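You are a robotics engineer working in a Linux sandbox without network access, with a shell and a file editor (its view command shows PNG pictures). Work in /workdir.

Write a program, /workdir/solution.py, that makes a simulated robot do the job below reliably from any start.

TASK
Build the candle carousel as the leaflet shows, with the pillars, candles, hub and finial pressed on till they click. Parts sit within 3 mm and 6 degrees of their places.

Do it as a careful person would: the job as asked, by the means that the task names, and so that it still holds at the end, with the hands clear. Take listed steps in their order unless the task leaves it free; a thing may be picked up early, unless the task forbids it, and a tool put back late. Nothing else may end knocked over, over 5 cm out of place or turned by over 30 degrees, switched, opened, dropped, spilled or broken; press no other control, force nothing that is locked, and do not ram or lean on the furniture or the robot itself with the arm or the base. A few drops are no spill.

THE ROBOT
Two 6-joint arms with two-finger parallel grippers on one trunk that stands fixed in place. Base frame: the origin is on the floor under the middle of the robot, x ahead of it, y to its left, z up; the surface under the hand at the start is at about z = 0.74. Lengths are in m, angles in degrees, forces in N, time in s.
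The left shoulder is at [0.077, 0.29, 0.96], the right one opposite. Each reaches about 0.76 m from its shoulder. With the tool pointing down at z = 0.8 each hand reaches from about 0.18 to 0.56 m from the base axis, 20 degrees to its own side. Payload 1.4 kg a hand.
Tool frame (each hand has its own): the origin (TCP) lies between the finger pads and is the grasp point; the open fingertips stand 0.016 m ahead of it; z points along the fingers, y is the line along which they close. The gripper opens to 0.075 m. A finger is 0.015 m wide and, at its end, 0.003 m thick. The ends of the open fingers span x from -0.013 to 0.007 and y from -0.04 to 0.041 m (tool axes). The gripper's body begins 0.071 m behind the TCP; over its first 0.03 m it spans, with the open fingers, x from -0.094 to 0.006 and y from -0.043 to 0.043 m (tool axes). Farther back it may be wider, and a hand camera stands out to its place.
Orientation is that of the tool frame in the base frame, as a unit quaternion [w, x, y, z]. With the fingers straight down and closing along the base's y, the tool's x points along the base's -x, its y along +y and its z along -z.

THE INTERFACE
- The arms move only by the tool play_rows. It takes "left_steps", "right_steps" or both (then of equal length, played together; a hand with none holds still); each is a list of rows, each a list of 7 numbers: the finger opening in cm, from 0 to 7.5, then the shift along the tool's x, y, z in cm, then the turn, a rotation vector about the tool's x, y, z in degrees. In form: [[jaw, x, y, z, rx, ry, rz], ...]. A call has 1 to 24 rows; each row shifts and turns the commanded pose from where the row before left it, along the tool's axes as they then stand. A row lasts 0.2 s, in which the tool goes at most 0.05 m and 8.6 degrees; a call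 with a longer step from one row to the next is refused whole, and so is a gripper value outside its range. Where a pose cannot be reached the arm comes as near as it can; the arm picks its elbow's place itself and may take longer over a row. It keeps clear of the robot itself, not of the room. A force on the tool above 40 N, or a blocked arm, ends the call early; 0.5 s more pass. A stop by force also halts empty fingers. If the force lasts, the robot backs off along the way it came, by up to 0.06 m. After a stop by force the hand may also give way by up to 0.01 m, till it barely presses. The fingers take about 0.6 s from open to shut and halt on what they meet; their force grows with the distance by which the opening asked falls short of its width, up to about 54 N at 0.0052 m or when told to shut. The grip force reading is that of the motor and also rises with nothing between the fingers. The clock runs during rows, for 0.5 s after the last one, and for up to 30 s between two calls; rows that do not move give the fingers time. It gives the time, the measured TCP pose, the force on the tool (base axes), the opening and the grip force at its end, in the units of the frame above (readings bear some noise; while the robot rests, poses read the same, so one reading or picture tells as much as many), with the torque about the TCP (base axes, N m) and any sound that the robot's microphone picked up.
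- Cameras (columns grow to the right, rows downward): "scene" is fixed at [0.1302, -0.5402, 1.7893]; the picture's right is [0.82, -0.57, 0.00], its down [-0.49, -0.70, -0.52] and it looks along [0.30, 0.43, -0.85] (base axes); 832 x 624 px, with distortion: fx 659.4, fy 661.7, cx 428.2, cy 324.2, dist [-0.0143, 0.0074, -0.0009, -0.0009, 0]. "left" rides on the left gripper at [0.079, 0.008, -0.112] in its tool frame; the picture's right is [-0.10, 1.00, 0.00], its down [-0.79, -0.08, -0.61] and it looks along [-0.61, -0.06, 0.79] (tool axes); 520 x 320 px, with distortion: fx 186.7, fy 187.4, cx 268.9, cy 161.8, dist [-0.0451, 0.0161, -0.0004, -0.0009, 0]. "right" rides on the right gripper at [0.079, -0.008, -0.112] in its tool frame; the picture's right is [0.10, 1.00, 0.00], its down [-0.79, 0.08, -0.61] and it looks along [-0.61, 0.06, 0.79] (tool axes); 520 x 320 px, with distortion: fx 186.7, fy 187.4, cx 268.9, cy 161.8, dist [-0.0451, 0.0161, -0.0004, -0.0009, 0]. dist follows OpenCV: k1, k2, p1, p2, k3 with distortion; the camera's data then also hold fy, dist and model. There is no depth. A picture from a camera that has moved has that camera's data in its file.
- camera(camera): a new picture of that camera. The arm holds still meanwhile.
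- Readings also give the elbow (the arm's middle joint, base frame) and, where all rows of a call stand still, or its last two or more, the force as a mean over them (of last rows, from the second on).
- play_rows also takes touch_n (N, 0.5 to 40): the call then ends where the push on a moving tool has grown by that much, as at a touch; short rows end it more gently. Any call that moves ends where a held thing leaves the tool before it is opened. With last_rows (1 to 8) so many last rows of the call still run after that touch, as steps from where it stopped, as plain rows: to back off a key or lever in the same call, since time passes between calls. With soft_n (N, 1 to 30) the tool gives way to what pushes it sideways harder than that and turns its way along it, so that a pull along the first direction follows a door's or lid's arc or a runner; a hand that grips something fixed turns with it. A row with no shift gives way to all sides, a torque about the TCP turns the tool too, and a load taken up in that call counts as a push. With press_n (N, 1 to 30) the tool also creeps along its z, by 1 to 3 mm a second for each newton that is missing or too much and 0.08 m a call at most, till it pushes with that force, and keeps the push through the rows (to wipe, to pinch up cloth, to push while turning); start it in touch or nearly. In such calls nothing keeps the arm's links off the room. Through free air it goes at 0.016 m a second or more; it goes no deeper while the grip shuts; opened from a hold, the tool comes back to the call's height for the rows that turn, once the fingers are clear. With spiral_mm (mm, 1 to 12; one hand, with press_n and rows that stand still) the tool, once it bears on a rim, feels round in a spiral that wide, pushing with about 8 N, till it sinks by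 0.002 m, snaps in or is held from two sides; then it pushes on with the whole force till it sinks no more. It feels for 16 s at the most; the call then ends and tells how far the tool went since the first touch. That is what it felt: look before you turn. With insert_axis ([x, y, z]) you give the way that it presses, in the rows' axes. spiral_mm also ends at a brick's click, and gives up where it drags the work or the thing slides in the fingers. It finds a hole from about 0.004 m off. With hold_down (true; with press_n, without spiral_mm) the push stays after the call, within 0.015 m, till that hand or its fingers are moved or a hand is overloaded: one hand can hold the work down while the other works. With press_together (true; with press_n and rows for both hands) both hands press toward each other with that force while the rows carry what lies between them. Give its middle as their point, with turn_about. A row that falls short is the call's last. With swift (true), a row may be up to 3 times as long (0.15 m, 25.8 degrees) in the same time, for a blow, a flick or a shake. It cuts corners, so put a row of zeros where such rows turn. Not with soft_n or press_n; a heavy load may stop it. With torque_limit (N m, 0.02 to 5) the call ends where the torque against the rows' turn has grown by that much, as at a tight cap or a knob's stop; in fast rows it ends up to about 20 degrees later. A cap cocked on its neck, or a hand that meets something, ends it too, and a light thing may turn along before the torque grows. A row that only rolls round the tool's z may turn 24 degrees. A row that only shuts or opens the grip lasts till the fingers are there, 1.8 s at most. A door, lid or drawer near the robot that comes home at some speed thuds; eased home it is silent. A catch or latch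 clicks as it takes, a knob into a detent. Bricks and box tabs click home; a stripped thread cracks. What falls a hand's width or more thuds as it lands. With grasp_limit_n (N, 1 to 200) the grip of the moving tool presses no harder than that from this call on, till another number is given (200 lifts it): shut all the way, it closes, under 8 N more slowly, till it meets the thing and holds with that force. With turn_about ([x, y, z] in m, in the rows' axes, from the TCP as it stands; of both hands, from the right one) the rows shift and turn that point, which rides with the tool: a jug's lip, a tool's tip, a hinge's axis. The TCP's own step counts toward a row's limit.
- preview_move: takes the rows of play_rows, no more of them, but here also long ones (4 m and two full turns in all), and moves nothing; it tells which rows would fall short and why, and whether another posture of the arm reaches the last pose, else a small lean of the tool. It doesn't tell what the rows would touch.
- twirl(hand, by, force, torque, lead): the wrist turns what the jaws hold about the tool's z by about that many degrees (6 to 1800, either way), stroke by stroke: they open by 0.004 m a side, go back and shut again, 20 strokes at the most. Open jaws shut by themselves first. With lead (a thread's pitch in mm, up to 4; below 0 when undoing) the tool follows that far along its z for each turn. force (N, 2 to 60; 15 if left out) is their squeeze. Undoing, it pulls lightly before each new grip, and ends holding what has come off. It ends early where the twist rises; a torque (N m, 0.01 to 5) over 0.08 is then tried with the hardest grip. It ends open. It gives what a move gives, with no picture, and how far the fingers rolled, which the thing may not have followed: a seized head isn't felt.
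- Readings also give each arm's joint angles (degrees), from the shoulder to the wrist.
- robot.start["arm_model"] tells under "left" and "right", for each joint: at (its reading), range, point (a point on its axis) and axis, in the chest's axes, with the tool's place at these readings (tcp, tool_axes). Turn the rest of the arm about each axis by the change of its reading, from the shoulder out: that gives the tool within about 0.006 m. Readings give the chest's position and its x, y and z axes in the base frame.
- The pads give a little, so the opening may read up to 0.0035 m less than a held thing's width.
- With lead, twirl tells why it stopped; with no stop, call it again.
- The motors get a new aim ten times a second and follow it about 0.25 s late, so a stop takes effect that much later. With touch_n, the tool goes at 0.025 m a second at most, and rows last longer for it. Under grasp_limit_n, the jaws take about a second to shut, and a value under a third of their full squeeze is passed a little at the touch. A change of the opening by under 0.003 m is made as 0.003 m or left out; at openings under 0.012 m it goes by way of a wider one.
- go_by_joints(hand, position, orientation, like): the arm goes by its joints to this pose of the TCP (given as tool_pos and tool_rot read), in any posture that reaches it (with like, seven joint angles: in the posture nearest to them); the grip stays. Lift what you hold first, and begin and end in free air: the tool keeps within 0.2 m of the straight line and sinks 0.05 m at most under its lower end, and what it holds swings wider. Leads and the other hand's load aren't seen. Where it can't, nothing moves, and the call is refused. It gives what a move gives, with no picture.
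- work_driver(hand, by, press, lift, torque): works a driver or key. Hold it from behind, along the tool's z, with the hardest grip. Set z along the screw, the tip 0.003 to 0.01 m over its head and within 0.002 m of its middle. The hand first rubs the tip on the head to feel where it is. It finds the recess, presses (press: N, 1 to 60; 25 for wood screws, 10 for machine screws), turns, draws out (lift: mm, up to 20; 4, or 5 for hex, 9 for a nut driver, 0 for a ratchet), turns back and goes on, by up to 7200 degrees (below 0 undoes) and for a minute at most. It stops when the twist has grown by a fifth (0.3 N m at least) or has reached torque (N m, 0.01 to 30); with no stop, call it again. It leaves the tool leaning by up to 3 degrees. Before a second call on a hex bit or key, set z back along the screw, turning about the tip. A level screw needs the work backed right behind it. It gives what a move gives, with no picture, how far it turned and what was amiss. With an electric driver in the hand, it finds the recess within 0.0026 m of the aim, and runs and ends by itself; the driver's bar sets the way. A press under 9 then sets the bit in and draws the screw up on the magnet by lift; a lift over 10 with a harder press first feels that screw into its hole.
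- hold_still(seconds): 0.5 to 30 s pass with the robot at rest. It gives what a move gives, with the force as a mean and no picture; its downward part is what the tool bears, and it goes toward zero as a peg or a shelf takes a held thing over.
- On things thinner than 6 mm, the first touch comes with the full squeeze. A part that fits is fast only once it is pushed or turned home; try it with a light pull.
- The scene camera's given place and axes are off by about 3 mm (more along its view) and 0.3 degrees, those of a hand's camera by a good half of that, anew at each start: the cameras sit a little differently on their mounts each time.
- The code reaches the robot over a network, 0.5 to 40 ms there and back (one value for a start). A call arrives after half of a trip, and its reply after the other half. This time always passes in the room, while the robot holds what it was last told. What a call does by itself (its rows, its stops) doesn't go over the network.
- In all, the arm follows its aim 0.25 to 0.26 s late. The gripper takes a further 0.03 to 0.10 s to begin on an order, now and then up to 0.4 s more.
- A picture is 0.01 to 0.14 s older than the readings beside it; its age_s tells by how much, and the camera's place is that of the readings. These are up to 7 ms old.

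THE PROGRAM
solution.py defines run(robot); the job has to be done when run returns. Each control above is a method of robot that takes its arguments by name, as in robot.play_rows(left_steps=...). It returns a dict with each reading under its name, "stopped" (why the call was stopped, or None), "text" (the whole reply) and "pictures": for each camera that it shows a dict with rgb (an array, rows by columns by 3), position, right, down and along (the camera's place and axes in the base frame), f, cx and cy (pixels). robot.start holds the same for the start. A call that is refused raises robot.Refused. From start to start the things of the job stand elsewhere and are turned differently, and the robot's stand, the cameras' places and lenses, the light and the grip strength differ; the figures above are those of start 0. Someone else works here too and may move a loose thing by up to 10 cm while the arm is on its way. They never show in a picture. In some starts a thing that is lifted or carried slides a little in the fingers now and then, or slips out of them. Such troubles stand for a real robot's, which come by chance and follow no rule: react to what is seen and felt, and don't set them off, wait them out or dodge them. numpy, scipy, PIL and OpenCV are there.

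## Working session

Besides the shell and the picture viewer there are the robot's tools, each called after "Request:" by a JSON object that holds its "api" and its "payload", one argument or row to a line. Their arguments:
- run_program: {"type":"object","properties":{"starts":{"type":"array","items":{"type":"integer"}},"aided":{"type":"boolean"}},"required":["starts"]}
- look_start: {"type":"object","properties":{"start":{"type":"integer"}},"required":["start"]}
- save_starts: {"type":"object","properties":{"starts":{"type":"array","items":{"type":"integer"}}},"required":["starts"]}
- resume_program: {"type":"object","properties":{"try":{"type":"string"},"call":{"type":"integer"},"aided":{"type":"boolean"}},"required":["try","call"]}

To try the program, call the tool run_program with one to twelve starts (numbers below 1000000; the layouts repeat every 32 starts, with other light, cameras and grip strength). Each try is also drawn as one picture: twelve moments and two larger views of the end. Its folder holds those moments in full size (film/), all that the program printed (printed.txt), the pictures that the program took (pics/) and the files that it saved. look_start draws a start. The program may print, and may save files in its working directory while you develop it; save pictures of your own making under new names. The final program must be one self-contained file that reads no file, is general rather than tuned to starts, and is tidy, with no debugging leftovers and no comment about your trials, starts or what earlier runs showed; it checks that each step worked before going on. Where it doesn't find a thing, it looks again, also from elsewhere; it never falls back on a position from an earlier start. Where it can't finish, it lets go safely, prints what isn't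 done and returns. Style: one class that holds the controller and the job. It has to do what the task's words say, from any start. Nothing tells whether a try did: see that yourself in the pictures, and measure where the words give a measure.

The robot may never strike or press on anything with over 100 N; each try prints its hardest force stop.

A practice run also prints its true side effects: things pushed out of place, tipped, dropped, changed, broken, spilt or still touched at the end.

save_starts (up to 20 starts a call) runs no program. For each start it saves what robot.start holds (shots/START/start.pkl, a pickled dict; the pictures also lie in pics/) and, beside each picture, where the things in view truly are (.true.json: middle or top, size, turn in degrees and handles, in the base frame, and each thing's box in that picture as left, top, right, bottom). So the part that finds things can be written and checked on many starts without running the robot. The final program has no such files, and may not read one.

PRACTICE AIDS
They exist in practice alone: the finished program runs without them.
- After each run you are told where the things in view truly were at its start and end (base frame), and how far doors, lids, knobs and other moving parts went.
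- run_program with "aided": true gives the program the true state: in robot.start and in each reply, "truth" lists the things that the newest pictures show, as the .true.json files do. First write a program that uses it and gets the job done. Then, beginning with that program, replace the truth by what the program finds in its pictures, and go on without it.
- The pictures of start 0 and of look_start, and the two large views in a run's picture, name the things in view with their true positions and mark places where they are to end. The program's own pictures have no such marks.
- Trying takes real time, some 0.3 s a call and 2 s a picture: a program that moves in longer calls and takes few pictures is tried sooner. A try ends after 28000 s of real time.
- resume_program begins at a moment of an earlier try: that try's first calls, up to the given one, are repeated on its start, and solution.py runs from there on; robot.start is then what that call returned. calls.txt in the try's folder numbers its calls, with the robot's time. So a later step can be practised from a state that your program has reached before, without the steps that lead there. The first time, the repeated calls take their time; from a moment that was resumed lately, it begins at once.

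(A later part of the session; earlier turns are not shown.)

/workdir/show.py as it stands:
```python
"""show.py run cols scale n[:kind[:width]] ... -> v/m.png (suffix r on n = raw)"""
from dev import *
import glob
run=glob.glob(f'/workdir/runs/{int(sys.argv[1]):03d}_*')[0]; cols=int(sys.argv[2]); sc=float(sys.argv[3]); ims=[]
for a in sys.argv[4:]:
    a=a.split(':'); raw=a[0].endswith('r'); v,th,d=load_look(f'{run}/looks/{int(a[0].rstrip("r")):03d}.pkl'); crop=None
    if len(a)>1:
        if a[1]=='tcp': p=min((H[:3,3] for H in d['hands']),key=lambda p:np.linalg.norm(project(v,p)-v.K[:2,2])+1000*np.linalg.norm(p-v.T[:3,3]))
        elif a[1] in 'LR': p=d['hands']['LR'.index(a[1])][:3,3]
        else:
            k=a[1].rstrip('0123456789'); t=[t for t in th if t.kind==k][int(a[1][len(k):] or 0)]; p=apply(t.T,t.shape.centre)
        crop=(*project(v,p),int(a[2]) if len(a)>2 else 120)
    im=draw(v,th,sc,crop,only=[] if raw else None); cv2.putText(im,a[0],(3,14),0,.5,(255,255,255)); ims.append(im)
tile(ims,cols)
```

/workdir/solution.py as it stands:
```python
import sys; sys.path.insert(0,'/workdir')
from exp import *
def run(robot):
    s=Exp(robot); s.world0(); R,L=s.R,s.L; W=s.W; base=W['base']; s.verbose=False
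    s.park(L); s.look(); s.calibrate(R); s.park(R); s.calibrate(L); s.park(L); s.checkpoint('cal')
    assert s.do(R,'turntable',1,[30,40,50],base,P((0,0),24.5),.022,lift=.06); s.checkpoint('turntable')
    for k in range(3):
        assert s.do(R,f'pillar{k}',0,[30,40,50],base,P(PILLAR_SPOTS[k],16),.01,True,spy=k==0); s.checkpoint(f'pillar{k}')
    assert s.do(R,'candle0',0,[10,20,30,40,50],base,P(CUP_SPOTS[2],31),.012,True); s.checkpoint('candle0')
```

```bash
cd /workdir; sed -n '/CHECKPOINT cal/,$p' $(ls -d runs/* | tail -1)/log.txt | cut -c1-170
```

```text
[43] CHECKPOINT cal call 20 real 24 robot 19
[43] ===== turntable
[43] best [inf 0.7 0.9] [inf 0.4 0.1] 50
[47] LOOK 10 right moved [-2.2 -2.6  3.  -0.1 -0.5  0. ] 0.64s 
[49] LOOK 11 right moved [-0.1 -0.4 -0.6  0.1 -0.1  0.1] 0.70s 
[51] before grip [ 0.4 -0.4  0.5  0.1 -0.4 -0.1]
[54] LOOK 12 right moved [-0.2 -0.2 -0.  -0.1  0.1 -0.2] 1.11s turn 0.81/261
[54] width 14.0
[61] LOOK 13 right moved [-0.5  0.3 -1.3 -0.1 -0.1 -0.1] 1.04s turn 0.87/285
[65] LOOK 14 right moved [-0.1  0.2 -0.5 -0.1  0.1  0. ] 1.19s turn 0.54/279
[65] off [-1.3  0.1  1.3] load [ 0.1 -0.1 -0.4  0.2 -0.2  0.2] +- [0.3 0.2 0.3 0.2 0.2 0.2]
[65] observe 1.505449323567129
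[70] LOOK 15 left moved [ 0.3  0.6  0.9 -0.1 -0.1 -0. ] 1.06s pill 0.35/98 pill 0.38/74 pill 0.39/72 tree 0.50/18
[70] off by other [-1.3 -0.4  1.2] load [ 0.1 -0.1 -0.6  0.2 -0.   0.2]
[75]   feel 0 [ 6.4  4.2 -2. ] yaw -0.1 [1.0, 1.8, 1.9]
[76]   feel 1 [ 6.1  5.3 -3.4] yaw 0.0 [-0.9, -1.1, -1.1]
[77]   push 0.008 [  6.6   5.6 -20.8] [1.0, 0.5, 1.8] tilt 2.3
[78] LOOK 16 right moved [-0.5  1.1  0.4  0.1 -0.1  0.2] 0.81s turn 0.88/257
[78] LOOK 17 left moved [-0.1 -0.1  0.  -0.   0.  -0. ] 1.22s pill 0.23/99 pill 0.37/72 pill 0.40/73
[78] seated? [  0.2  -0.1 -20.3]
[82] LOOK 18 right moved [-0.4  0.6 -0.4  0.   0.1  0.2] 0.83s fing 0.25/24
[82] LOOK 19 left moved [-0.  -0.1  0.  -0.   0.  -0. ] 1.07s pill 0.35/98 pill 0.38/74 pill 0.41/71
[87] FINAL turntable [0.1 0.3 4.2] tilt 1.4 off [  0.3  -0.1 -20.3]
[87] CHECKPOINT turntable call 54 real 55 robot 45
[87] ===== pillar0
[87] best [0.3 0.3 0.3] [inf inf 1.1] 50
[90] LOOK 20 right moved [-1.   0.9  0.2 -0.   0.1 -0. ] 1.39s pill 0.43/112 fing 0.35/20 fing 0.21/28
[93] LOOK 21 right moved [-0.3  0.3 -0.3 -0.1 -0.   0.1] 1.09s pill 0.35/139 pill 0.48/304 fing 0.18/20
[93] before grip [-0.6 -0.1  0.1 -0.1  0.2  0.3]
[96] LOOK 22 right moved [ 0.1 -0.3 -0.  -0.   0.1  0.1] 1.87s pill 0.54/147 pill 0.48/211
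[96] width 15.699999999999998
[100] LOOK 23 right moved [-1.4  0.2  0.5  0.  -0.1  0.2] 1.55s pill 0.50/177
[102] LOOK 24 right moved [ 0.1  0.7 -0.1 -0.  -0.1 -0. ] 0.99s pill 0.57/173 vane 0.53/45
[102] off [0.3 0.9 4. ] load [ 0.1 -0.1 -0.8  0.   0.1  0. ] +- [0.4 0.2 1.  0.8 0.8 0.7]
[102] observe 1.4156912520097114
[107] LOOK 25 left moved [ 0.5  0.9  1.1 -0.2 -0.1 -0. ] 1.22s pill 0.43/134 pill 0.42/93 fing 0.53/69
[107] off by other [0.2 0.7 3.5] load [ 0.1 -0.1 -1.   0.   0.1  0. ]
[110]   feel 0 [ 0.2  2.3 -1.6] yaw 0.1 [-9.8, -6.0, 2.0]
[110]   feel 1 [ 1.4 -0.3 -1.7] yaw -0.4 [-4.4, -1.9, 2.8]
[111]   feel 2 [ 0.6  1.8 -1.1] yaw -0.1 [10.0, 6.1, 2.1]
[112]   feel 3 [ 0.8  1.4 -1. ] yaw -0.2 [12.5, 8.0, 0.9]
[113]   feel 4 [ 1.9 -0.4 -1. ] yaw -0.1 [12.6, 7.9, -0.4]
[114]   feel 5 [ 0.7 -0.2 -2.4] yaw 0.0 [-5.9, -2.4, 0.2]
[114]   feel 6 [-0.1  1.  -2.4] yaw -0.1 [-7.5, -6.0, 0.1]
[115]   feel 7 [ 0.8 -1.3 -2.3] yaw -0.1 [-5.0, -2.5, -0.8]
[115] LOOK 26 right moved [0.6 1.5 0.  0.  0.1 0.1] 0.99s pill 0.60/162 turn 0.50/271
[116]   feel 8 [ 0.6  2.1 -3. ] yaw -0.1 [13.2, 8.9, -1.4]
[118]   push 0.01 [ 0.7  2.2 -9. ] [-2.1, -1.8, 2.8] tilt 0.3
[119]   push 0.02 [ 0.6  2.7 -9. ] [3.0, 2.1, 6.9] tilt 0.4
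[120]   push 0.03 [ 1.6  3.4 -9.7] [-1.3, -1.5, 7.1] tilt 0.8
[121]   push 0.045 [  8.   10.6 -10.5] [-0.5, -1.3, 9.6] tilt 2.8
[122]   push 0.06 [ 12.1  18.2 -12.1] [-5.3, -4.6, 10.4] tilt 4.4
[124]   push 0.075 [ 17.9  25.7 -13.4] [-6.1, -5.0, 11.6] tilt 6.5
[126] LOOK 27 right moved [-0.8  0.8  0.   0.2  0.   0.3] 1.51s pill 0.25/166 turn 0.43/239 vane 0.46/39
[126] LOOK 28 left moved [ 0.1 -0.1  0.   0.   0.   0. ] 1.67s pill 0.42/133 pill 0.46/99 fing 0.49/76
[126] seated? [ 8.7 12.3 -8.1]
[129] LOOK 29 right moved [-0.1  0.3 -0.3 -0.3 -0.2 -0.1] 1.24s pill 0.29/184
[129] LOOK 30 left moved [ 0.  0. -0. -0.  0. -0.] 1.21s pill 0.43/129 pill 0.46/102 fing 0.54/65
[135] FINAL pillar [-1.2 70.6 -0.8] tilt 2.2 off [ -1.3   1.2 -16.8]
[135] CHECKPOINT pillar0 call 93 real 97 robot 77
[135] ===== pillar1
[135] best [0.3 0.3 0.3] [inf 0.7 0.1] 50
[139] LOOK 31 right moved [-0.5  0.4  0.3 -0.   0.1  0. ] 0.99s pill 0.21/26 pill 0.49/125 fing 0.35/20 fing 0.35/37
[145] LOOK 32 right moved [ 0.2 -0.9 -0.5  0.  -0.  -0.1] 1.00s pill 0.20/27 pill 0.41/122 fing 0.46/30
[145] before grip [ 0.2  0.7  1.  -0.  -0.   0. ]
[148] LOOK 33 right moved [-0.1  0.6  0.3 -0.2  0.   0.2] 1.11s pill 0.37/34 pill 0.57/141 pill 0.54/217
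[148] width 15.699999999999998
[152] LOOK 34 right moved [ 0.4  0.1 -0.1  0.  -0.1  0. ] 1.59s pill 0.20/80 pill 0.50/171
[154] LOOK 35 right moved [ 0.9 -0.5 -0.2  0.  -0.  -0. ] 0.87s pill 0.14/66 pill 0.47/173
[154] off [ 1.8 -0.3  4.7] load [ 1.   0.3 -2.  -0.1  1.   0.2] +- [0.4 0.2 1.  0.8 0.9 0.7]
[157]   feel 0 [1.2 1.9 0.8] yaw -0.1 [-4.6, -6.5, 2.9]
[158]   feel 1 [2.3 1.4 1.4] yaw -0.2 [0.3, -0.5, 2.1]
[159]   feel 2 [1.9 1.9 1.4] yaw -0.2 [2.8, 3.0, 1.5]
[159]   feel 3 [1.6 1.8 1.1] yaw -0.0 [-2.8, -2.9, 1.6]
[160]   feel 4 [1.4 1.7 1.4] yaw -0.2 [3.1, 2.2, 1.3]
[161]   feel 5 [-0.2  1.6  1. ] yaw -0.2 [0.1, -0.5, 2.1]
[162]   feel 6 [ 1.9 -0.1  0.9] yaw -0.1 [-4.6, -5.4, 1.6]
[162]   feel 7 [0.4 1.3 1.5] yaw 0.0 [0.2, 0.6, 0.0]
[162] LOOK 36 right moved [ 1.  -0.6 -0.2  0.   0.  -0.1] 1.25s pill 0.12/64 pill 0.51/166
[164]   feel 8 [1.  0.7 1.3] yaw 0.0 [1.2, -0.9, 0.6]
[164]   feel 9 [-2.2 -1.7  0.8] yaw 0.0 [-0.4, -0.7, 0.6]
[165]   feel 10 [-1.5 -3.   0.3] yaw 0.1 [-0.9, -1.2, 2.2]
[166]   feel 11 [-2.7 -0.2 -1. ] yaw 0.0 [-2.6, -3.3, 0.4]
[167]   feel 12 [-2.4 -0.8 -4.1] yaw -0.1 [2.1, 1.6, 0.0]
[168]   push 0.01 [-2.5  0.  -7.7] [0.3, -0.1, 3.5] tilt 0.5
[169]   push 0.02 [-2.1  0.1 -8.4] [-4.1, -4.9, 5.9] tilt 0.4
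[170]   push 0.03 [ 1.5  3.8 -8.9] [-2.8, -3.1, 8.1] tilt 0.8
[172]   push 0.045 [ 10.9  13.2 -10.2] [-6.1, -6.1, 8.9] tilt 3.5
[173]   push 0.06 [ 16.9  19.5 -11.6] [-8.4, -10.5, 11.7] tilt 5.2
[174]   push 0.075 [ 25.   25.4 -13.1] [-6.0, -7.3, 13.6] tilt 7.4
[177] LOOK 37 right moved [ 1.   0.1  0.1  0.1 -0.1 -0.2] 1.01s pill 0.05/50 pill 0.22/151 vane 0.48/49
[177] seated? [ 9.  10.5 -5.8]
[180] LOOK 38 right moved [ 0.5 -0.8 -0.6 -0.3  0.1 -0. ] 1.76s pill 0.23/50 pill 0.33/180
[180] FINAL pillar [-61.  -38.8   0.5] tilt 0.9 off [ -2.8  -1.3 -15.5]
[180] CHECKPOINT pillar1 call 136 real 133 robot 108
[180] ===== pillar2
[180] best [0.3 0.3 0.3] [0.1 0.  0. ] 40
[184] LOOK 39 right moved [ 0.5 -0.8  0.6 -0.1 -0.   0. ] 1.95s pill 0.47/49 pill 0.44/76 vane 0.50/23 fing 0.34/26
[187] LOOK 40 right moved [ 0.4 -0.8  0.2 -0.  -0.2 -0.1] 1.70s pill 0.51/42 pill 0.49/84 fing 0.53/36
[187] before grip [-0.8  0.3 -0.3 -0.3  0.2 -0.1]
[190] LOOK 41 right moved [ 0.1 -0.4  0.  -0.1  0.1 -0.1] 1.76s pill 0.45/60 pill 0.45/92 pill 0.60/141 vane 0.53/31
[190] width 15.699999999999998
[194] LOOK 42 right moved [ 1.1 -0.5  0.5  0.  -0.  -0.1] 0.93s pill 0.42/45 pill 0.51/133 pill 0.49/107
[195] LOOK 43 right moved [-0.  -0.3 -0.1 -0.  -0.  -0.1] 0.77s pill 0.44/33 pill 0.52/125 pill 0.55/127
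[195] off [-0.3 -0.1  2.1] load [-1.5 -0.2  1.4 -0.  -1.6 -0. ] +- [0.3 0.2 0.9 0.7 0.6 0.8]
[197]   feel 0 [ 0.5  0.2 -2.3] yaw -0.2 [1.1, -0.2, 2.3]
[198]   feel 1 [ 0.7  0.2 -2.3] yaw -0.0 [1.3, 0.0, 2.9]
[199]   feel 2 [ 0.6 -0.1 -2.5] yaw -0.1 [0.9, 0.5, 1.5]
[200]   push 0.01 [ 0.2  0.2 -9.6] [-3.1, -2.8, 5.6] tilt 0.1
[201]   push 0.02 [  1.8   1.2 -10. ] [-0.7, -0.6, 9.7] tilt 0.7
[202]   push 0.03 [  7.1   6.3 -10.9] [-4.3, -4.3, 10.5] tilt 2.2
[204]   push 0.045 [ 14.7  12.9 -12.5] [-8.3, -9.0, 13.9] tilt 4.0
[205]   push 0.06 [ 24.1  21.  -14.4] [-6.0, -5.4, 16.2] tilt 6.3
[206]   push 0.075 [ 40.3  35.2 -19.6] [-4.6, -3.6, 13.8] tilt 10.1
[208] LOOK 44 right moved [0.7 0.1 0.7 0.1 0.  0. ] 1.36s base 0.11/375 pill 0.16/30 pill 0.27/141 pill 0.29/80 turn 0.21/177
[208] seated? [ 24.2  20.5 -16.4]
[211] LOOK 45 right moved [-0.4  0.7  0.2 -0.2 -0.2  0.2] 1.17s base 0.07/418 pill 0.11/21 pill 0.42/80 pill 0.24/102 turn 0.34/171 fing 0.52/31
[211] FINAL pillar [ 57.  -31.3 -11.4] tilt 1.4 off [  4.8   5.2 -27.4]
[211] CHECKPOINT pillar2 call 162 real 162 robot 130
[211] ===== candle0
[211] best [0.3 0.3 0.3 0.3 0.3] [inf 0.4 0.  0.  0. ] 40
[214] LOOK 46 right moved [-0.   0.8  0.9  0.  -0.1  0.1] 1.92s base 0.12/197 pill 0.47/61 tree 0.53/68 turn 0.14/42 bloc 0.36/19
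[220] LOOK 47 right moved [-0.1 -0.4 -0.9  0.2  0.1 -0.1] 1.57s base 0.09/169 pill 0.52/55 tree 0.45/60 tree 0.51/68 hub 0.48/165 turn 0.16/36 vane 0.51/17
[222] before grip [-0.5  0.  -0.1  0.2 -0.2  0.2]
[224] LOOK 48 right moved [ 0.2  0.1 -0.1 -0.3 -0.1 -0.1] 1.56s base 0.08/189 cand 0.78/48 pill 0.45/86 pill 0.17/30 tree 0.47/85 turn 0.15/81 vane 0.54/17
[224] width 12.8
[227] LOOK 49 right moved [ 1.1  0.4  0.7 -0.1 -0.4  0. ] 1.64s base 0.08/371 cand 0.73/62 pill 0.32/50 pill 0.13/148 turn 0.19/197
[230] LOOK 50 right moved [-0.   0.1 -0.3 -0.   0.1  0.1] 0.98s base 0.10/345 cand 0.65/63 pill 0.24/46 pill 0.14/127 turn 0.04/174 vane 0.53/21
[230] off [-0.5 -0.   2.1] load [ 0.2  0.1  0.1 -0.2  0.2  0.1] +- [0.5 0.2 0.8 0.7 1.4 0.8]
[230] observe 1.9385655524610599
[235] LOOK 51 left moved [-0.3  0.4  1.4 -0.4  0.  -0. ] 1.62s base 0.19/287 pill 0.12/22 pill 0.00/42 pill 0.03/76 hub 0.53/125 turn 0.34/81
[235] off by other [-0.7  0.3  2. ] load [ 0.3  0.1  0.  -0.2  0.2  0.1]
[241]   feel 0 [0.8 1.4 0.6] yaw 0.0 [-0.1, 0.2, 3.0]
[242]   feel 1 [3.  0.4 0. ] yaw 0.1 [-6.5, -6.5, 3.1]
[242]   feel 2 [1.4 1.8 0.4] yaw 0.0 [0.1, 0.1, 2.0]
[243]   feel 3 [1.5 1.9 0.5] yaw -0.1 [0.0, 0.8, 1.2]
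[244]   feel 4 [1.2 1.7 0.6] yaw -0.4 [1.3, 2.1, 1.5]
[244]   feel 5 [0.6 1.  0.2] yaw -0.2 [-1.0, -1.6, 0.9]
[245]   feel 6 [0.7 1.1 0.3] yaw -0.2 [-1.3, -2.0, 2.0]
[246]   feel 7 [0.4 1.1 0.3] yaw -0.2 [-0.5, -0.5, 1.3]
[246] LOOK 52 right moved [ 0.1  0.2  0.4  0.1 -0.   0. ] 0.91s base 0.09/339 cand 0.66/61 pill 0.23/47 pill 0.08/127 turn 0.03/175 vane 0.55/20
[247]   feel 8 [1.2 0.7 0.1] yaw -0.2 [1.4, 0.4, 2.9]
[248]   feel 9 [-0.   0.7  0.8] yaw -0.2 [0.3, -0.4, 1.2]
[249]   feel 10 [ 1.1 -0.6  0.9] yaw 0.2 [3.7, 4.2, -0.7]
[249]   feel 11 [-0.4 -0.2  0.4] yaw 0.2 [-0.6, -0.7, 0.2]
[250]   feel 12 [-0.6  0.   0.4] yaw 0.1 [-1.1, 0.0, 0.6]
[251]   feel 13 [-0.5 -0.8  0.3] yaw 0.1 [-1.4, -1.4, 0.9]
[252]   feel 14 [-1.2 -0.1  0.1] yaw 0.1 [-3.5, -3.2, 2.8]
[252]   feel 15 [-1.1 -0.4  1. ] yaw 0.2 [5.0, 6.0, 1.0]
[252] LOOK 53 right moved [ 0.1 -0.  -0.2 -0.1 -0.  -0.1] 1.75s base 0.10/342 cand 0.65/61 pill 0.25/45 pill 0.14/129 turn 0.03/175
[254]   feel 16 [ 0.5 -2.   0.2] yaw -0.2 [0.9, 1.5, 4.2]
[254]   feel 17 [-0.8 -0.4  0.3] yaw 0.3 [-1.9, -1.5, 1.1]
[255]   feel 18 [-0.4 -1.   0.3] yaw 0.1 [-1.9, -1.5, 0.9]
[256]   feel 19 [-0.9 -0.4  0.2] yaw 0.0 [-2.6, -2.4, 2.0]
[257]   feel 20 [-0.8 -0.5  0.4] yaw 0.0 [-0.5, -0.4, 2.1]
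[257]   feel 21 [ 0.3 -1.1  0.3] yaw 0.0 [-0.3, 0.5, 3.6]
[258]   feel 22 [-1.   0.2  0.3] yaw -0.3 [-0.2, -1.6, 2.8]
[259]   feel 23 [-0.4  0.2  0.7] yaw -0.4 [4.8, 4.1, 2.5]
[259] LOOK 54 right moved [-0.3  0.1 -0.  -0.1  0.1  0. ] 0.95s base 0.10/335 cand 0.67/61 pill 0.24/46 pill 0.12/132 turn 0.03/178
[259] FAILED
```

```bash
cd /workdir && ls && wc -l src/*.py dev.py exp.py mock.py show.py solution.py
```

```text
__pycache__
build.py
calib0.pkl
calib1.pkl
dev.py
devshapes.py
exp.py
explib.py
job.py
kin.py
mock.py
mont.py
old
params.json
pics
play.pkl
probe.pkl
rect.py
runs
shots
show.py
solution.py
src
start0
t3.py
t4.py
t5.py
v
world0.pkl
   81 src/a2_kinematics.py
  100 src/a_geometry.py
   51 src/b2_parts.py
  158 src/b_shapes.py
  115 src/c_camera.py
  131 src/d_fit.py
   40 src/e2_grips.py
  136 src/e_body.py
  233 src/f_control.py
   21 src/h_plan.py
   90 dev.py
   90 exp.py
   28 mock.py
   14 show.py
    9 solution.py
 1297 total
```

```bash
cd /workdir && cat src/a_geometry.py src/a2_kinematics.py src/b_shapes.py src/b2_parts.py
```

```text
import math
from dataclasses import dataclass, field

import cv2
import numpy as np
from scipy.spatial import ConvexHull
from scipy.spatial.transform import Rotation

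MM = 1e-3
DEG = math.pi / 180
X, Y, Z = np.eye(3)
HANDS = ("left", "right")

# ---------------------------------------------------------------- poses


def unit(v):
    return v / np.maximum(np.linalg.norm(v, axis=-1, keepdims=True), 1e-12)


def skew(v):
    return np.cross(np.eye(3), np.asarray(v, float)[..., None, :])


def rot(v):
    """Rotation matrices of rotation vectors."""
    v = np.asarray(v, float)
    return cv2.Rodrigues(v)[0] if v.ndim == 1 else Rotation.from_rotvec(v.reshape(-1, 3)).as_matrix().reshape(
        v.shape + (3,))


def rotvec(R):
    return Rotation.from_matrix(R).as_rotvec()


def pose(p=(0, 0, 0), R=np.eye(3)):
    """Homogeneous poses from positions and rotation matrices."""
    p = np.asarray(p)
    T = np.zeros(max(p.shape[:-1], R.shape[:-2], key=len) + (4, 4))
    T[..., :3, :3], T[..., :3, 3], T[..., 3, 3] = R, p, 1
    return T


def inv(T):
    return pose(-T[:3, :3].T @ T[:3, 3], T[:3, :3].T)


def apply(T, points):
    return np.asarray(points) @ T[:3, :3].T + T[:3, 3]


def about(axis, angles):
    """Rotation matrices about a unit axis."""
    k, angles = skew(axis), np.asarray(angles)[..., None, None]
    return np.eye(3) + np.sin(angles) * k + (1 - np.cos(angles)) * (k @ k)


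def spin(angle):
    return pose(R=about(Z, angle))


def nudged(T, d):
    """T shifted by d[:3] and turned about its own origin by d[3:], in the outer axes."""
    return pose(T[..., :3, 3] + d[..., :3], rot(d[..., 3:]) @ T[..., :3, :3])


def gap(A, B):
    """The nudge that takes pose A to pose B."""
    return np.r_[B[:3, 3] - A[:3, 3], rotvec(B[:3, :3] @ A[:3, :3].T)]


def raised(T, height):
    return pose(Z * height) @ T


def swing(a, b):
    """The smallest rotation that takes direction a to direction b."""
    axis = np.cross(a, b)
    return rot(unit(axis) * math.atan2(np.linalg.norm(axis), a @ b))


def yaw_of(T):
    return math.atan2(T[1, 0], T[0, 0])


def tilt_of(T):
    return math.acos(np.clip(T[2, 2], -1, 1))


def wrap(angle, period=2 * math.pi):
    return (angle + period / 2) % period - period / 2


def polar(radius, angle, z=0.0):
    return np.array([radius * math.cos(angle), radius * math.sin(angle), z])


def hand_axes(heading, pitch=0.0):
    """Tool axes with level jaws; a positive pitch swings the fingers from down toward the heading."""
    return about(Z, heading) @ about(-Y, pitch) @ np.diag([-1.0, 1, -1])
from a_geometry import *
# ---------------------------------------------------------------- arm kinematics

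SIDE = {"left": -1, "right": 1}
SHOULDER = np.array([0.0201, 0, 0.0409])                    # from the first joint
UPPER_ARM, FOREARM, WRIST_LINK = 0.264, np.array([0.245, 0, 0.06]), 0.0741
WRIST_TO_TCP = np.array([0.0441, 0, 0.1663])                # tool axes
FLANGE_TO_TOOL = np.array([[0, 0, 1], [0, 1, 0], [-1, 0, 0.0]])
JOINT_RANGE = np.array([(-110, 110), (-30, 118), (2, 175), (-88, 88), (2, 178), (-118, 118)]) * DEG


def linkage(arm, q):
    """Points and axes of the six joints, and the tool's pose, for an array of joint angles."""
    side, q = SIDE[arm.name], np.moveaxis(q, -1, 0)
    turret = about(Z, side * q[0])
    upper = turret @ about(Y, q[1])
    fore = upper @ about(Y, q[2] - math.pi / 2)
    link = fore @ about(Y, q[3])
    wrist = link @ about(Z, -side * (q[4] - math.pi / 2))
    tool = wrist @ about(X, side * q[5]) @ FLANGE_TO_TOOL
    shoulder = arm.foot + turret @ SHOULDER
    elbow = shoulder + UPPER_ARM * upper[..., 2]
    knuckle = elbow + fore @ FOREARM
    centre = knuckle + WRIST_LINK * link[..., 0]
    points = np.stack([arm.foot + 0 * centre, shoulder, elbow, knuckle, centre, centre], -2)
    axes = np.stack([turret[..., 2], *[turret[..., 1]] * 3, link[..., 2], wrist[..., 0]], -2)
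    return points, axes, pose(centre + tool @ WRIST_TO_TCP, tool)


def joints_for(arm, T):
    """Joint angles for an array of tool poses, and how far (rad) they stay from limits and full stretch."""
    side = SIDE[arm.name]
    centre = T[..., :3, 3] - T[..., :3, :3] @ WRIST_TO_TCP - arm.foot
    heading = np.arctan2(centre[..., 1], centre[..., 0])
    M = about(Z, -heading) @ T[..., :3, :3] @ FLANGE_TO_TOOL.T
    pitch, swivel = np.arctan2(-M[..., 2, 0], M[..., 0, 0]), np.arcsin(np.clip(M[..., 1, 0], -1, 1))
    roll = np.arctan2(-M[..., 1, 2], M[..., 1, 1])
    out = np.hypot(centre[..., 0], centre[..., 1]) - SHOULDER[0] - WRIST_LINK * np.cos(pitch)
    up = centre[..., 2] - SHOULDER[2] + WRIST_LINK * np.sin(pitch)
    length, kink = np.linalg.norm(FOREARM), math.atan2(FOREARM[2], FOREARM[0])
    cosine = (out ** 2 + up ** 2 - UPPER_ARM ** 2 - length ** 2) / (2 * UPPER_ARM * length)
    bend = np.arccos(np.clip(cosine, -1, 1))
    q2 = np.arctan2(out, up) - np.arctan2(length * np.sin(bend), UPPER_ARM + length * np.cos(bend))
    q3 = bend + kink
    q = np.stack([side * heading, q2, q3, pitch - q2 - q3 + math.pi / 2, math.pi / 2 - side * swivel, side * roll], -1)
    room = np.minimum(q - JOINT_RANGE[:, 0], JOINT_RANGE[:, 1] - q).min(-1)
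    return q, np.minimum(room, np.where(cosine < 1, 0.5 * (bend - 12 * DEG), -cosine))


# The readings miss joint offsets, sag under the arm's weight, offsets of tool and foot, and a passing slack.
LINK_MASSES = ((2, 0.65), (3, 0.6), (4, 0.35), (5, 0.7))     # the joint at which each lies, kg
SAG = np.array([0, 0, 0.5, 1.0]) * DEG                      # per N m, joints 2 to 5
SLACK = np.r_[[0.7 * MM] * 3, [0.25 * DEG] * 3]
ARM_SPREAD = np.r_[np.array([1, 1, 1, 2.5, 2.5, 2.5]) * DEG, np.array([0.15, 0.2, 1, 1.5]) * DEG,
                   [1.5 * MM] * 3, [0.5 * DEG] * 3, [5 * MM] * 3, [0.4 * DEG] * 3, SLACK]


def error_basis(arm, q):
    """How each of the errors above nudges the tool at these joint angles."""
    points, axes, T = linkage(arm, q)
    tcp, R = T[..., :3, 3], T[..., :3, :3]
    jacobian = np.concatenate([np.cross(axes, tcp[..., None, :] - points), axes], -1).swapaxes(-1, -2)
    centres = np.concatenate([points[..., :5, :], (tcp - R @ [0.044, 0, 0.1])[..., None, :]], -2)
    torque = sum((np.cross(centres[..., at, None, :] - points, -9.81 * mass * Z) * axes).sum(-1) * (np.arange(6) < at)
                 for at, mass in LINK_MASSES)
    tool, foot, same = (np.tile(np.eye(6), q.shape[:-1] + (1, 1)) for _ in range(3))
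    tool[..., :3, :3] = tool[..., 3:, 3:] = R
    foot[..., :3, 3:] = -skew(tcp - arm.foot)
    return np.concatenate([jacobian, (jacobian * torque[..., None, :])[..., 1:5], tool, foot, same], -1)


def reading_for(arm, T):
    """What the arm reads when its tool truly has the poses T."""
    reading = T
    for _ in range(2):
        reading = nudged(T, -error_basis(arm, joints_for(arm, reading)[0]) @ arm.hand.error)
    return reading


def tool_pose(reply, name):
    return pose(reply[name + "_tool_pos"], Rotation.from_quat(np.roll(reply[name + "_tool_rot"], -1)).as_matrix())
from a2_kinematics import *
# ---------------------------------------------------------------- shapes

TABLE, PALE, TAN, BROWN, RED, BRASS, GREEN, DARK, HOLE, STEEL, OTHER = range(11)

# Each material's colour on upward and on upright faces, in a balanced picture.
COLOURS = np.array([[(112, 135, 108), (112, 135, 108)], [(215, 188, 140), (170, 140, 95)],
                    [(190, 142, 88), (120, 82, 40)], [(135, 88, 58), (75, 47, 28)], [(185, 55, 50), (135, 30, 26)],
                    [(175, 135, 40), (115, 82, 20)], [(45, 95, 48), (28, 62, 28)], [(60, 60, 60), (45, 44, 43)],
                    [(40, 24, 12), (40, 24, 12)], [(150, 145, 135), (105, 95, 82)], [(150, 150, 150)] * 2], float)


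@dataclass
class Shape:
    """A solid made of upright cone frusta and convex hulls, with sample points on its edges."""
    cones: np.ndarray           # rows of x, y, z0, z1, r0, r1, material
    planes: np.ndarray          # hull by face by (normal, offset)
    hull_material: np.ndarray
    edge_points: np.ndarray
    edge_tangents: np.ndarray
    flanks: np.ndarray          # rows of cone index, share of its height
    spacing: float
    centre: np.ndarray
    radius: float


def lathe(profile, material, at=(0, 0)):
    """Frusta of a turned body from (z, radius[, material]) stations in mm."""
    return [(*at, a[0], b[0], a[1], b[1], a[2] if len(a) > 2 else material)
            for a, b in zip(profile, profile[1:]) if b[0] > a[0] + 1e-6]


def round_hole(z, radius, at=(0, 0)):
    return lathe([(z - 0.1, radius), (z + 0.1, radius)], HOLE, at)


def prism(outline, z0, z1, material, T=np.eye(4)):
    """A convex outline (mm) drawn out from z0 to z1, then moved by T."""
    return apply(T, [(*p, z) for z in (z0, z1) for p in outline]), material


def box(x0, x1, y0, y1, z0, z1, material, T=np.eye(4)):
    return prism([(x0, y0), (x1, y0), (x1, y1), (x0, y1)], z0, z1, material, T)


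def square_hole(z, half, T):
    return box(-half, half, -half, half, z - 0.1, z + 0.1, HOLE, T)


def samples(length, spacing, least=1):
    count = max(least, round(length / spacing))
    return (np.arange(count) + 0.5) / count


def make_shape(cones=(), hulls=(), spacing=1.5):
    points, tangents, flanks, planes, rims = [], [], [], [], set()
    for index, (x, y, z0, z1, r0, r1, material) in enumerate(cones):
        for z, r in [(z1, r1)] if material == HOLE else [(z0, r0), (z1, r1)]:
            if r > 1 and (x, y, z, r) not in rims:
                rims.add((x, y, z, r))
                a = 2 * math.pi * samples(2 * math.pi * r, spacing, 20)
                points.append(np.c_[x + r * np.cos(a), y + r * np.sin(a), z + 0 * a])
                tangents.append(np.c_[-np.sin(a), np.cos(a), 0 * a])
        if z1 - z0 > 1:
            flanks += [(index, s) for s in samples(z1 - z0, spacing)]
    for corners, material in hulls:
        faces = ConvexHull(corners).equations
        faces = faces[np.unique(faces.round(4), axis=0, return_index=True)[1]]
        planes.append(np.vstack([faces * [1, 1, 1, MM], np.tile([0, 0, 0, -1], (20 - len(faces), 1))]))
        n = len(corners) // 2
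        edges = [(n + i, n + (i + 1) % n) for i in range(n)]
        if material != HOLE:
            edges += [(i, (i + 1) % n) for i in range(n)] + [(i, n + i) for i in range(n)]
        for i, j in edges:
            s = samples(np.linalg.norm(corners[j] - corners[i]), spacing, 4 if material == HOLE else 1)
            points.append(corners[i] + s[:, None] * (corners[j] - corners[i]))
            tangents.append(np.tile(unit(corners[j] - corners[i]), (len(s), 1)))
    points = np.vstack(points) * MM
    centre = (points.min(0) + points.max(0)) / 2
    planes = np.array(planes).reshape(-1, 20, 4)
    used = np.abs(planes[..., :3]).sum((0, 2)) > 0
    return Shape(np.array(cones, float).reshape(-1, 7) * ([MM] * 6 + [1]), planes[:, used],
                 np.array([m for _, m in hulls], int), points, np.vstack(tangents),
                 np.array(flanks).reshape(-1, 2), spacing * MM, centre,
                 np.linalg.norm(points - centre, axis=1).max() + 3 * MM)


def hit_cones(cones, origin, rays):
    """Distance, normal and material of each ray's first hit on the frusta."""
    x, y, z0, z1, r0, r1, material = cones.T
    slope = (r1 - r0) / (z1 - z0)
    ox, oy, r = origin[0] - x, origin[1] - y, r0 + slope * (origin[2] - z0)
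    dx, dy, dz = rays.T[:, :, None]
    dz = np.where(np.abs(dz) < 1e-9, 1e-9, dz)
    a = dx * dx + dy * dy - (slope * dz) ** 2
    b = dx * ox + dy * oy - r * slope * dz
    disc = b * b - a * (ox * ox + oy * oy - r * r)
    side = (-b - np.sqrt(np.maximum(disc, 0))) / np.where(np.abs(a) < 1e-12, 1e-12, a)
    z = origin[2] + side * dz
    side = np.where((disc > 0) & (z >= z0) & (z <= z1) & (side > 0), side, np.inf)
    cap = (np.where(dz < 0, z1, z0) - origin[2]) / dz
    on_cap = (ox + cap * dx) ** 2 + (oy + cap * dy) ** 2 <= np.where(dz < 0, r1, r0) ** 2
    t = np.minimum(side, np.where(on_cap & (cap > 0), cap, np.inf))
    k, i = t.argmin(1), np.arange(len(rays))
    t = t[i, k]
    outward = unit(np.c_[ox[k], oy[k]] + np.minimum(t, 9)[:, None] * rays[:, :2])
    normal = np.where((side[i, k] == t)[:, None], unit(np.c_[outward, -slope[k]]), -np.sign(dz) * Z)
    return t, normal, material[k].astype(int)


def hit_hulls(planes, material, origin, rays):
    """Distance, normal and material of each ray's first hit on the convex hulls."""
    rate = np.einsum("nk,hfk->nhf", rays, planes[..., :3])
    t = -(planes[..., :3] @ origin + planes[..., 3]) / np.where(np.abs(rate) < 1e-12, 1e-12, rate)
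    enters = np.where(rate < 0, t, -np.inf)
    near, far = enters.max(2), np.where(rate >= 0, t, np.inf).min(2)
    near = np.where((near < far) & (near > 0), near, np.inf)
    k, i = near.argmin(1), np.arange(len(rays))
    return near[i, k], planes[k, enters[i, k].argmax(1), :3], material[k]


def cast(solids, origin, rays):
    """First hits of unit rays on (shape, pose) pairs: distance, solid index, material, normal."""
    n = len(rays)
    depth, owner = np.full(n, np.inf), np.full(n, -1)
    material, normal = np.full(n, TABLE), np.tile(Z, (n, 1))
    for index, (shape, T) in enumerate(solids):
        to_centre = apply(T, shape.centre) - origin
        reach = to_centre @ to_centre - shape.radius ** 2
        near = np.flatnonzero(rays @ to_centre > (math.sqrt(reach) if reach > 0 else -np.inf))
        if not len(near):
            continue
        local = (origin - T[:3, 3]) @ T[:3, :3], rays[near] @ T[:3, :3]
        hits = [hit_cones(shape.cones, *local)] if len(shape.cones) else []
        if len(shape.planes):
            hits.append(hit_hulls(shape.planes, shape.hull_material, *local))
        for t, facing, kind in hits:
            first = t < depth[near]
            rows = near[first]
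            depth[rows], owner[rows], material[rows] = t[first], index, kind[first]
            normal[rows] = facing[first] @ T[:3, :3].T
    return depth, owner, material, normal


def outline_points(shape, eye):
    """Edge and silhouette samples, with tangents, of a shape seen from a point in its own frame."""
    if not len(shape.flanks):
        return shape.edge_points, shape.edge_tangents
    x, y, z0, z1, r0, r1, _ = shape.cones[shape.flanks[:, 0].astype(int)].T
    share, slope = shape.flanks[:, 1], (r1 - r0) / (z1 - z0)
    cosine = (r0 + slope * (eye[2] - z0)) / np.hypot(eye[0] - x, eye[1] - y)
    points, tangents = [shape.edge_points], [shape.edge_tangents]
    for sign in (-1, 1):
        a = np.arctan2(eye[1] - y, eye[0] - x) + sign * np.arccos(np.clip(cosine, -1, 1))
        r, exists = r0 + share * (r1 - r0), np.abs(cosine) < 1
        points.append(np.c_[x + r * np.cos(a), y + r * np.sin(a), z0 + share * (z1 - z0)][exists])
        tangents.append(unit(np.c_[slope * np.cos(a), slope * np.sin(a), 1 + 0 * a])[exists])
    return np.vstack(points), np.vstack(tangents)
from b_shapes import *
# ---------------------------------------------------------------- the kit, in mm

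TABLE_Z = 0.74
THIRDS = np.arange(3) * 120 * DEG
SIXTHS = np.arange(6) * 60 * DEG
PILLAR_SPOTS = [tuple(polar(72, a + 90 * DEG)[:2]) for a in THIRDS]
CUP_SPOTS = [tuple(polar(98, a + 30 * DEG)[:2]) for a in THIRDS]
TREE_SPOTS = [tuple(polar(34, a + 90 * DEG)[:2]) for a in THIRDS]
RACK_ROWS = {"tree": (-55, 4.4, 10.3), "candle": (0, 7.6, 6), "pillar": (55, 4.5, 10)}     # x, hole radius, foot z
RACK_COLUMNS = (-52, 0, 52)
TRAY_HOLES = [(x, y) for x in (-75, 75) for y in (-75, 0, 75)]
BLADE = [(40.6, 7.4), (61.3, 17.4), (103, 22.3), (108.6, 16.9)]


def kit_shapes():
    base = lathe([(0, 115), (16, 115)], BROWN) + lathe([(16, 8.8), (24.5, 8.8)], BRASS) + round_hole(24.5, 3.9)
    yoke = lathe([(9.7, 13.7), (24.4, 13.7)], BROWN) + round_hole(24.4, 4.1)
    turntable = lathe([(0, 3.5, STEEL), (23.7, 3.5), (23.7, 52), (32.5, 52), (32.5, 7.1), (118.5, 7.1), (118.5, 8.1),
                       (128.7, 8.1), (128.7, 3.7, STEEL), (197, 3.7)], PALE)
    for pillar, cup, tree in zip(PILLAR_SPOTS, CUP_SPOTS, TREE_SPOTS):
        base += round_hole(16, 4.7, pillar) + round_hole(31, 7.3, cup)
        base += lathe([(16, 14.4), (19, 14.4), (19, 9.6), (31, 9.6)], BRASS, cup)
        yoke += lathe([(0, 14.8), (9.7, 14.8)], BROWN, pillar) + round_hole(9.7, 5, pillar)
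        turntable += round_hole(32.5, 4, tree)
    rails = [box(x - 14, x + 14, -105.5, 105.5, 6, 24.3, TAN) for x in (-75, 75)]
    blade = prism(BLADE + [(x, -y) for x, y in BLADE[::-1]], -0.8, 0.8, PALE, pose((0, 0, 5.5), rot(X * 30 * DEG)))
    return {
        "base": make_shape(base, spacing=3),
        "rack": make_shape([cone for x, r, _ in RACK_ROWS.values() for y in RACK_COLUMNS
                            for cone in round_hole(19.3, r, (x, y))], [box(-78, 78, -75, 75, 0, 19.3, TAN)], 3),
        "block": make_shape(round_hole(28.3, 4.5), [box(-40, 40, -40, 40, 0, 28.3, TAN)], 3),
        "tray": make_shape([], [box(-95.5, 95.5, -105.5, 105.5, 0, 6, TAN)] + rails
                           + [square_hole(24.3, 3.6, pose((*at, 0))) for at in TRAY_HOLES], 3),
        "turntable": make_shape(turntable, spacing=2),
        "tree": make_shape(lathe([(0, 3.6, BROWN), (9, 3.6), (9, 13.1), (32, 10.4), (32, 11.2), (42, 7.8), (63, 0.5)],
                                 GREEN)),
        "pillar": make_shape(lathe([(0, 4), (10, 4), (10, 8.5), (14.5, 8.5, RED), (18.5, 8.5), (26, 8.5), (30, 6.3),
                                    (34, 8.2), (38, 6.7), (75, 8), (112, 6.7), (116, 8.2), (120, 6.3), (124, 8.5),
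                                    (131.5, 8.5, RED), (135.5, 8.5), (140, 8.5), (140, 4), (150, 4)], PALE)),
        "candle": make_shape(lathe([(0, 6.9), (67, 6.9), (71, 4)], RED)),
        "yoke": make_shape(yoke, [box(0, 72, -14.8, 14.8, 0, 9.7, BROWN, spin(a + 90 * DEG)) for a in THIRDS], 2),
        "hub": make_shape(lathe([(0, 20), (11.7, 20), (11.7, 28), (28.8, 28), (28.8, 2.9, PALE), (40.5, 2.9)], RED),
                          [square_hole(28.8, 3.7, spin(a) @ pose((19, 0, 0))) for a in SIXTHS]),
        "vane": make_shape([], [box(-3.3, 3.3, -3.3, 3.3, -12, 0, PALE), box(-4.5, 42.3, -4.9, 4.9, 0, 10.7, PALE),
                                blade]),
        "finial": make_shape(lathe([(0, 8.2), (9, 8.2), (25, 9.5), (34, 6), (46, 0.6)], BRASS)),
    }


SHAPES = kit_shapes()
```

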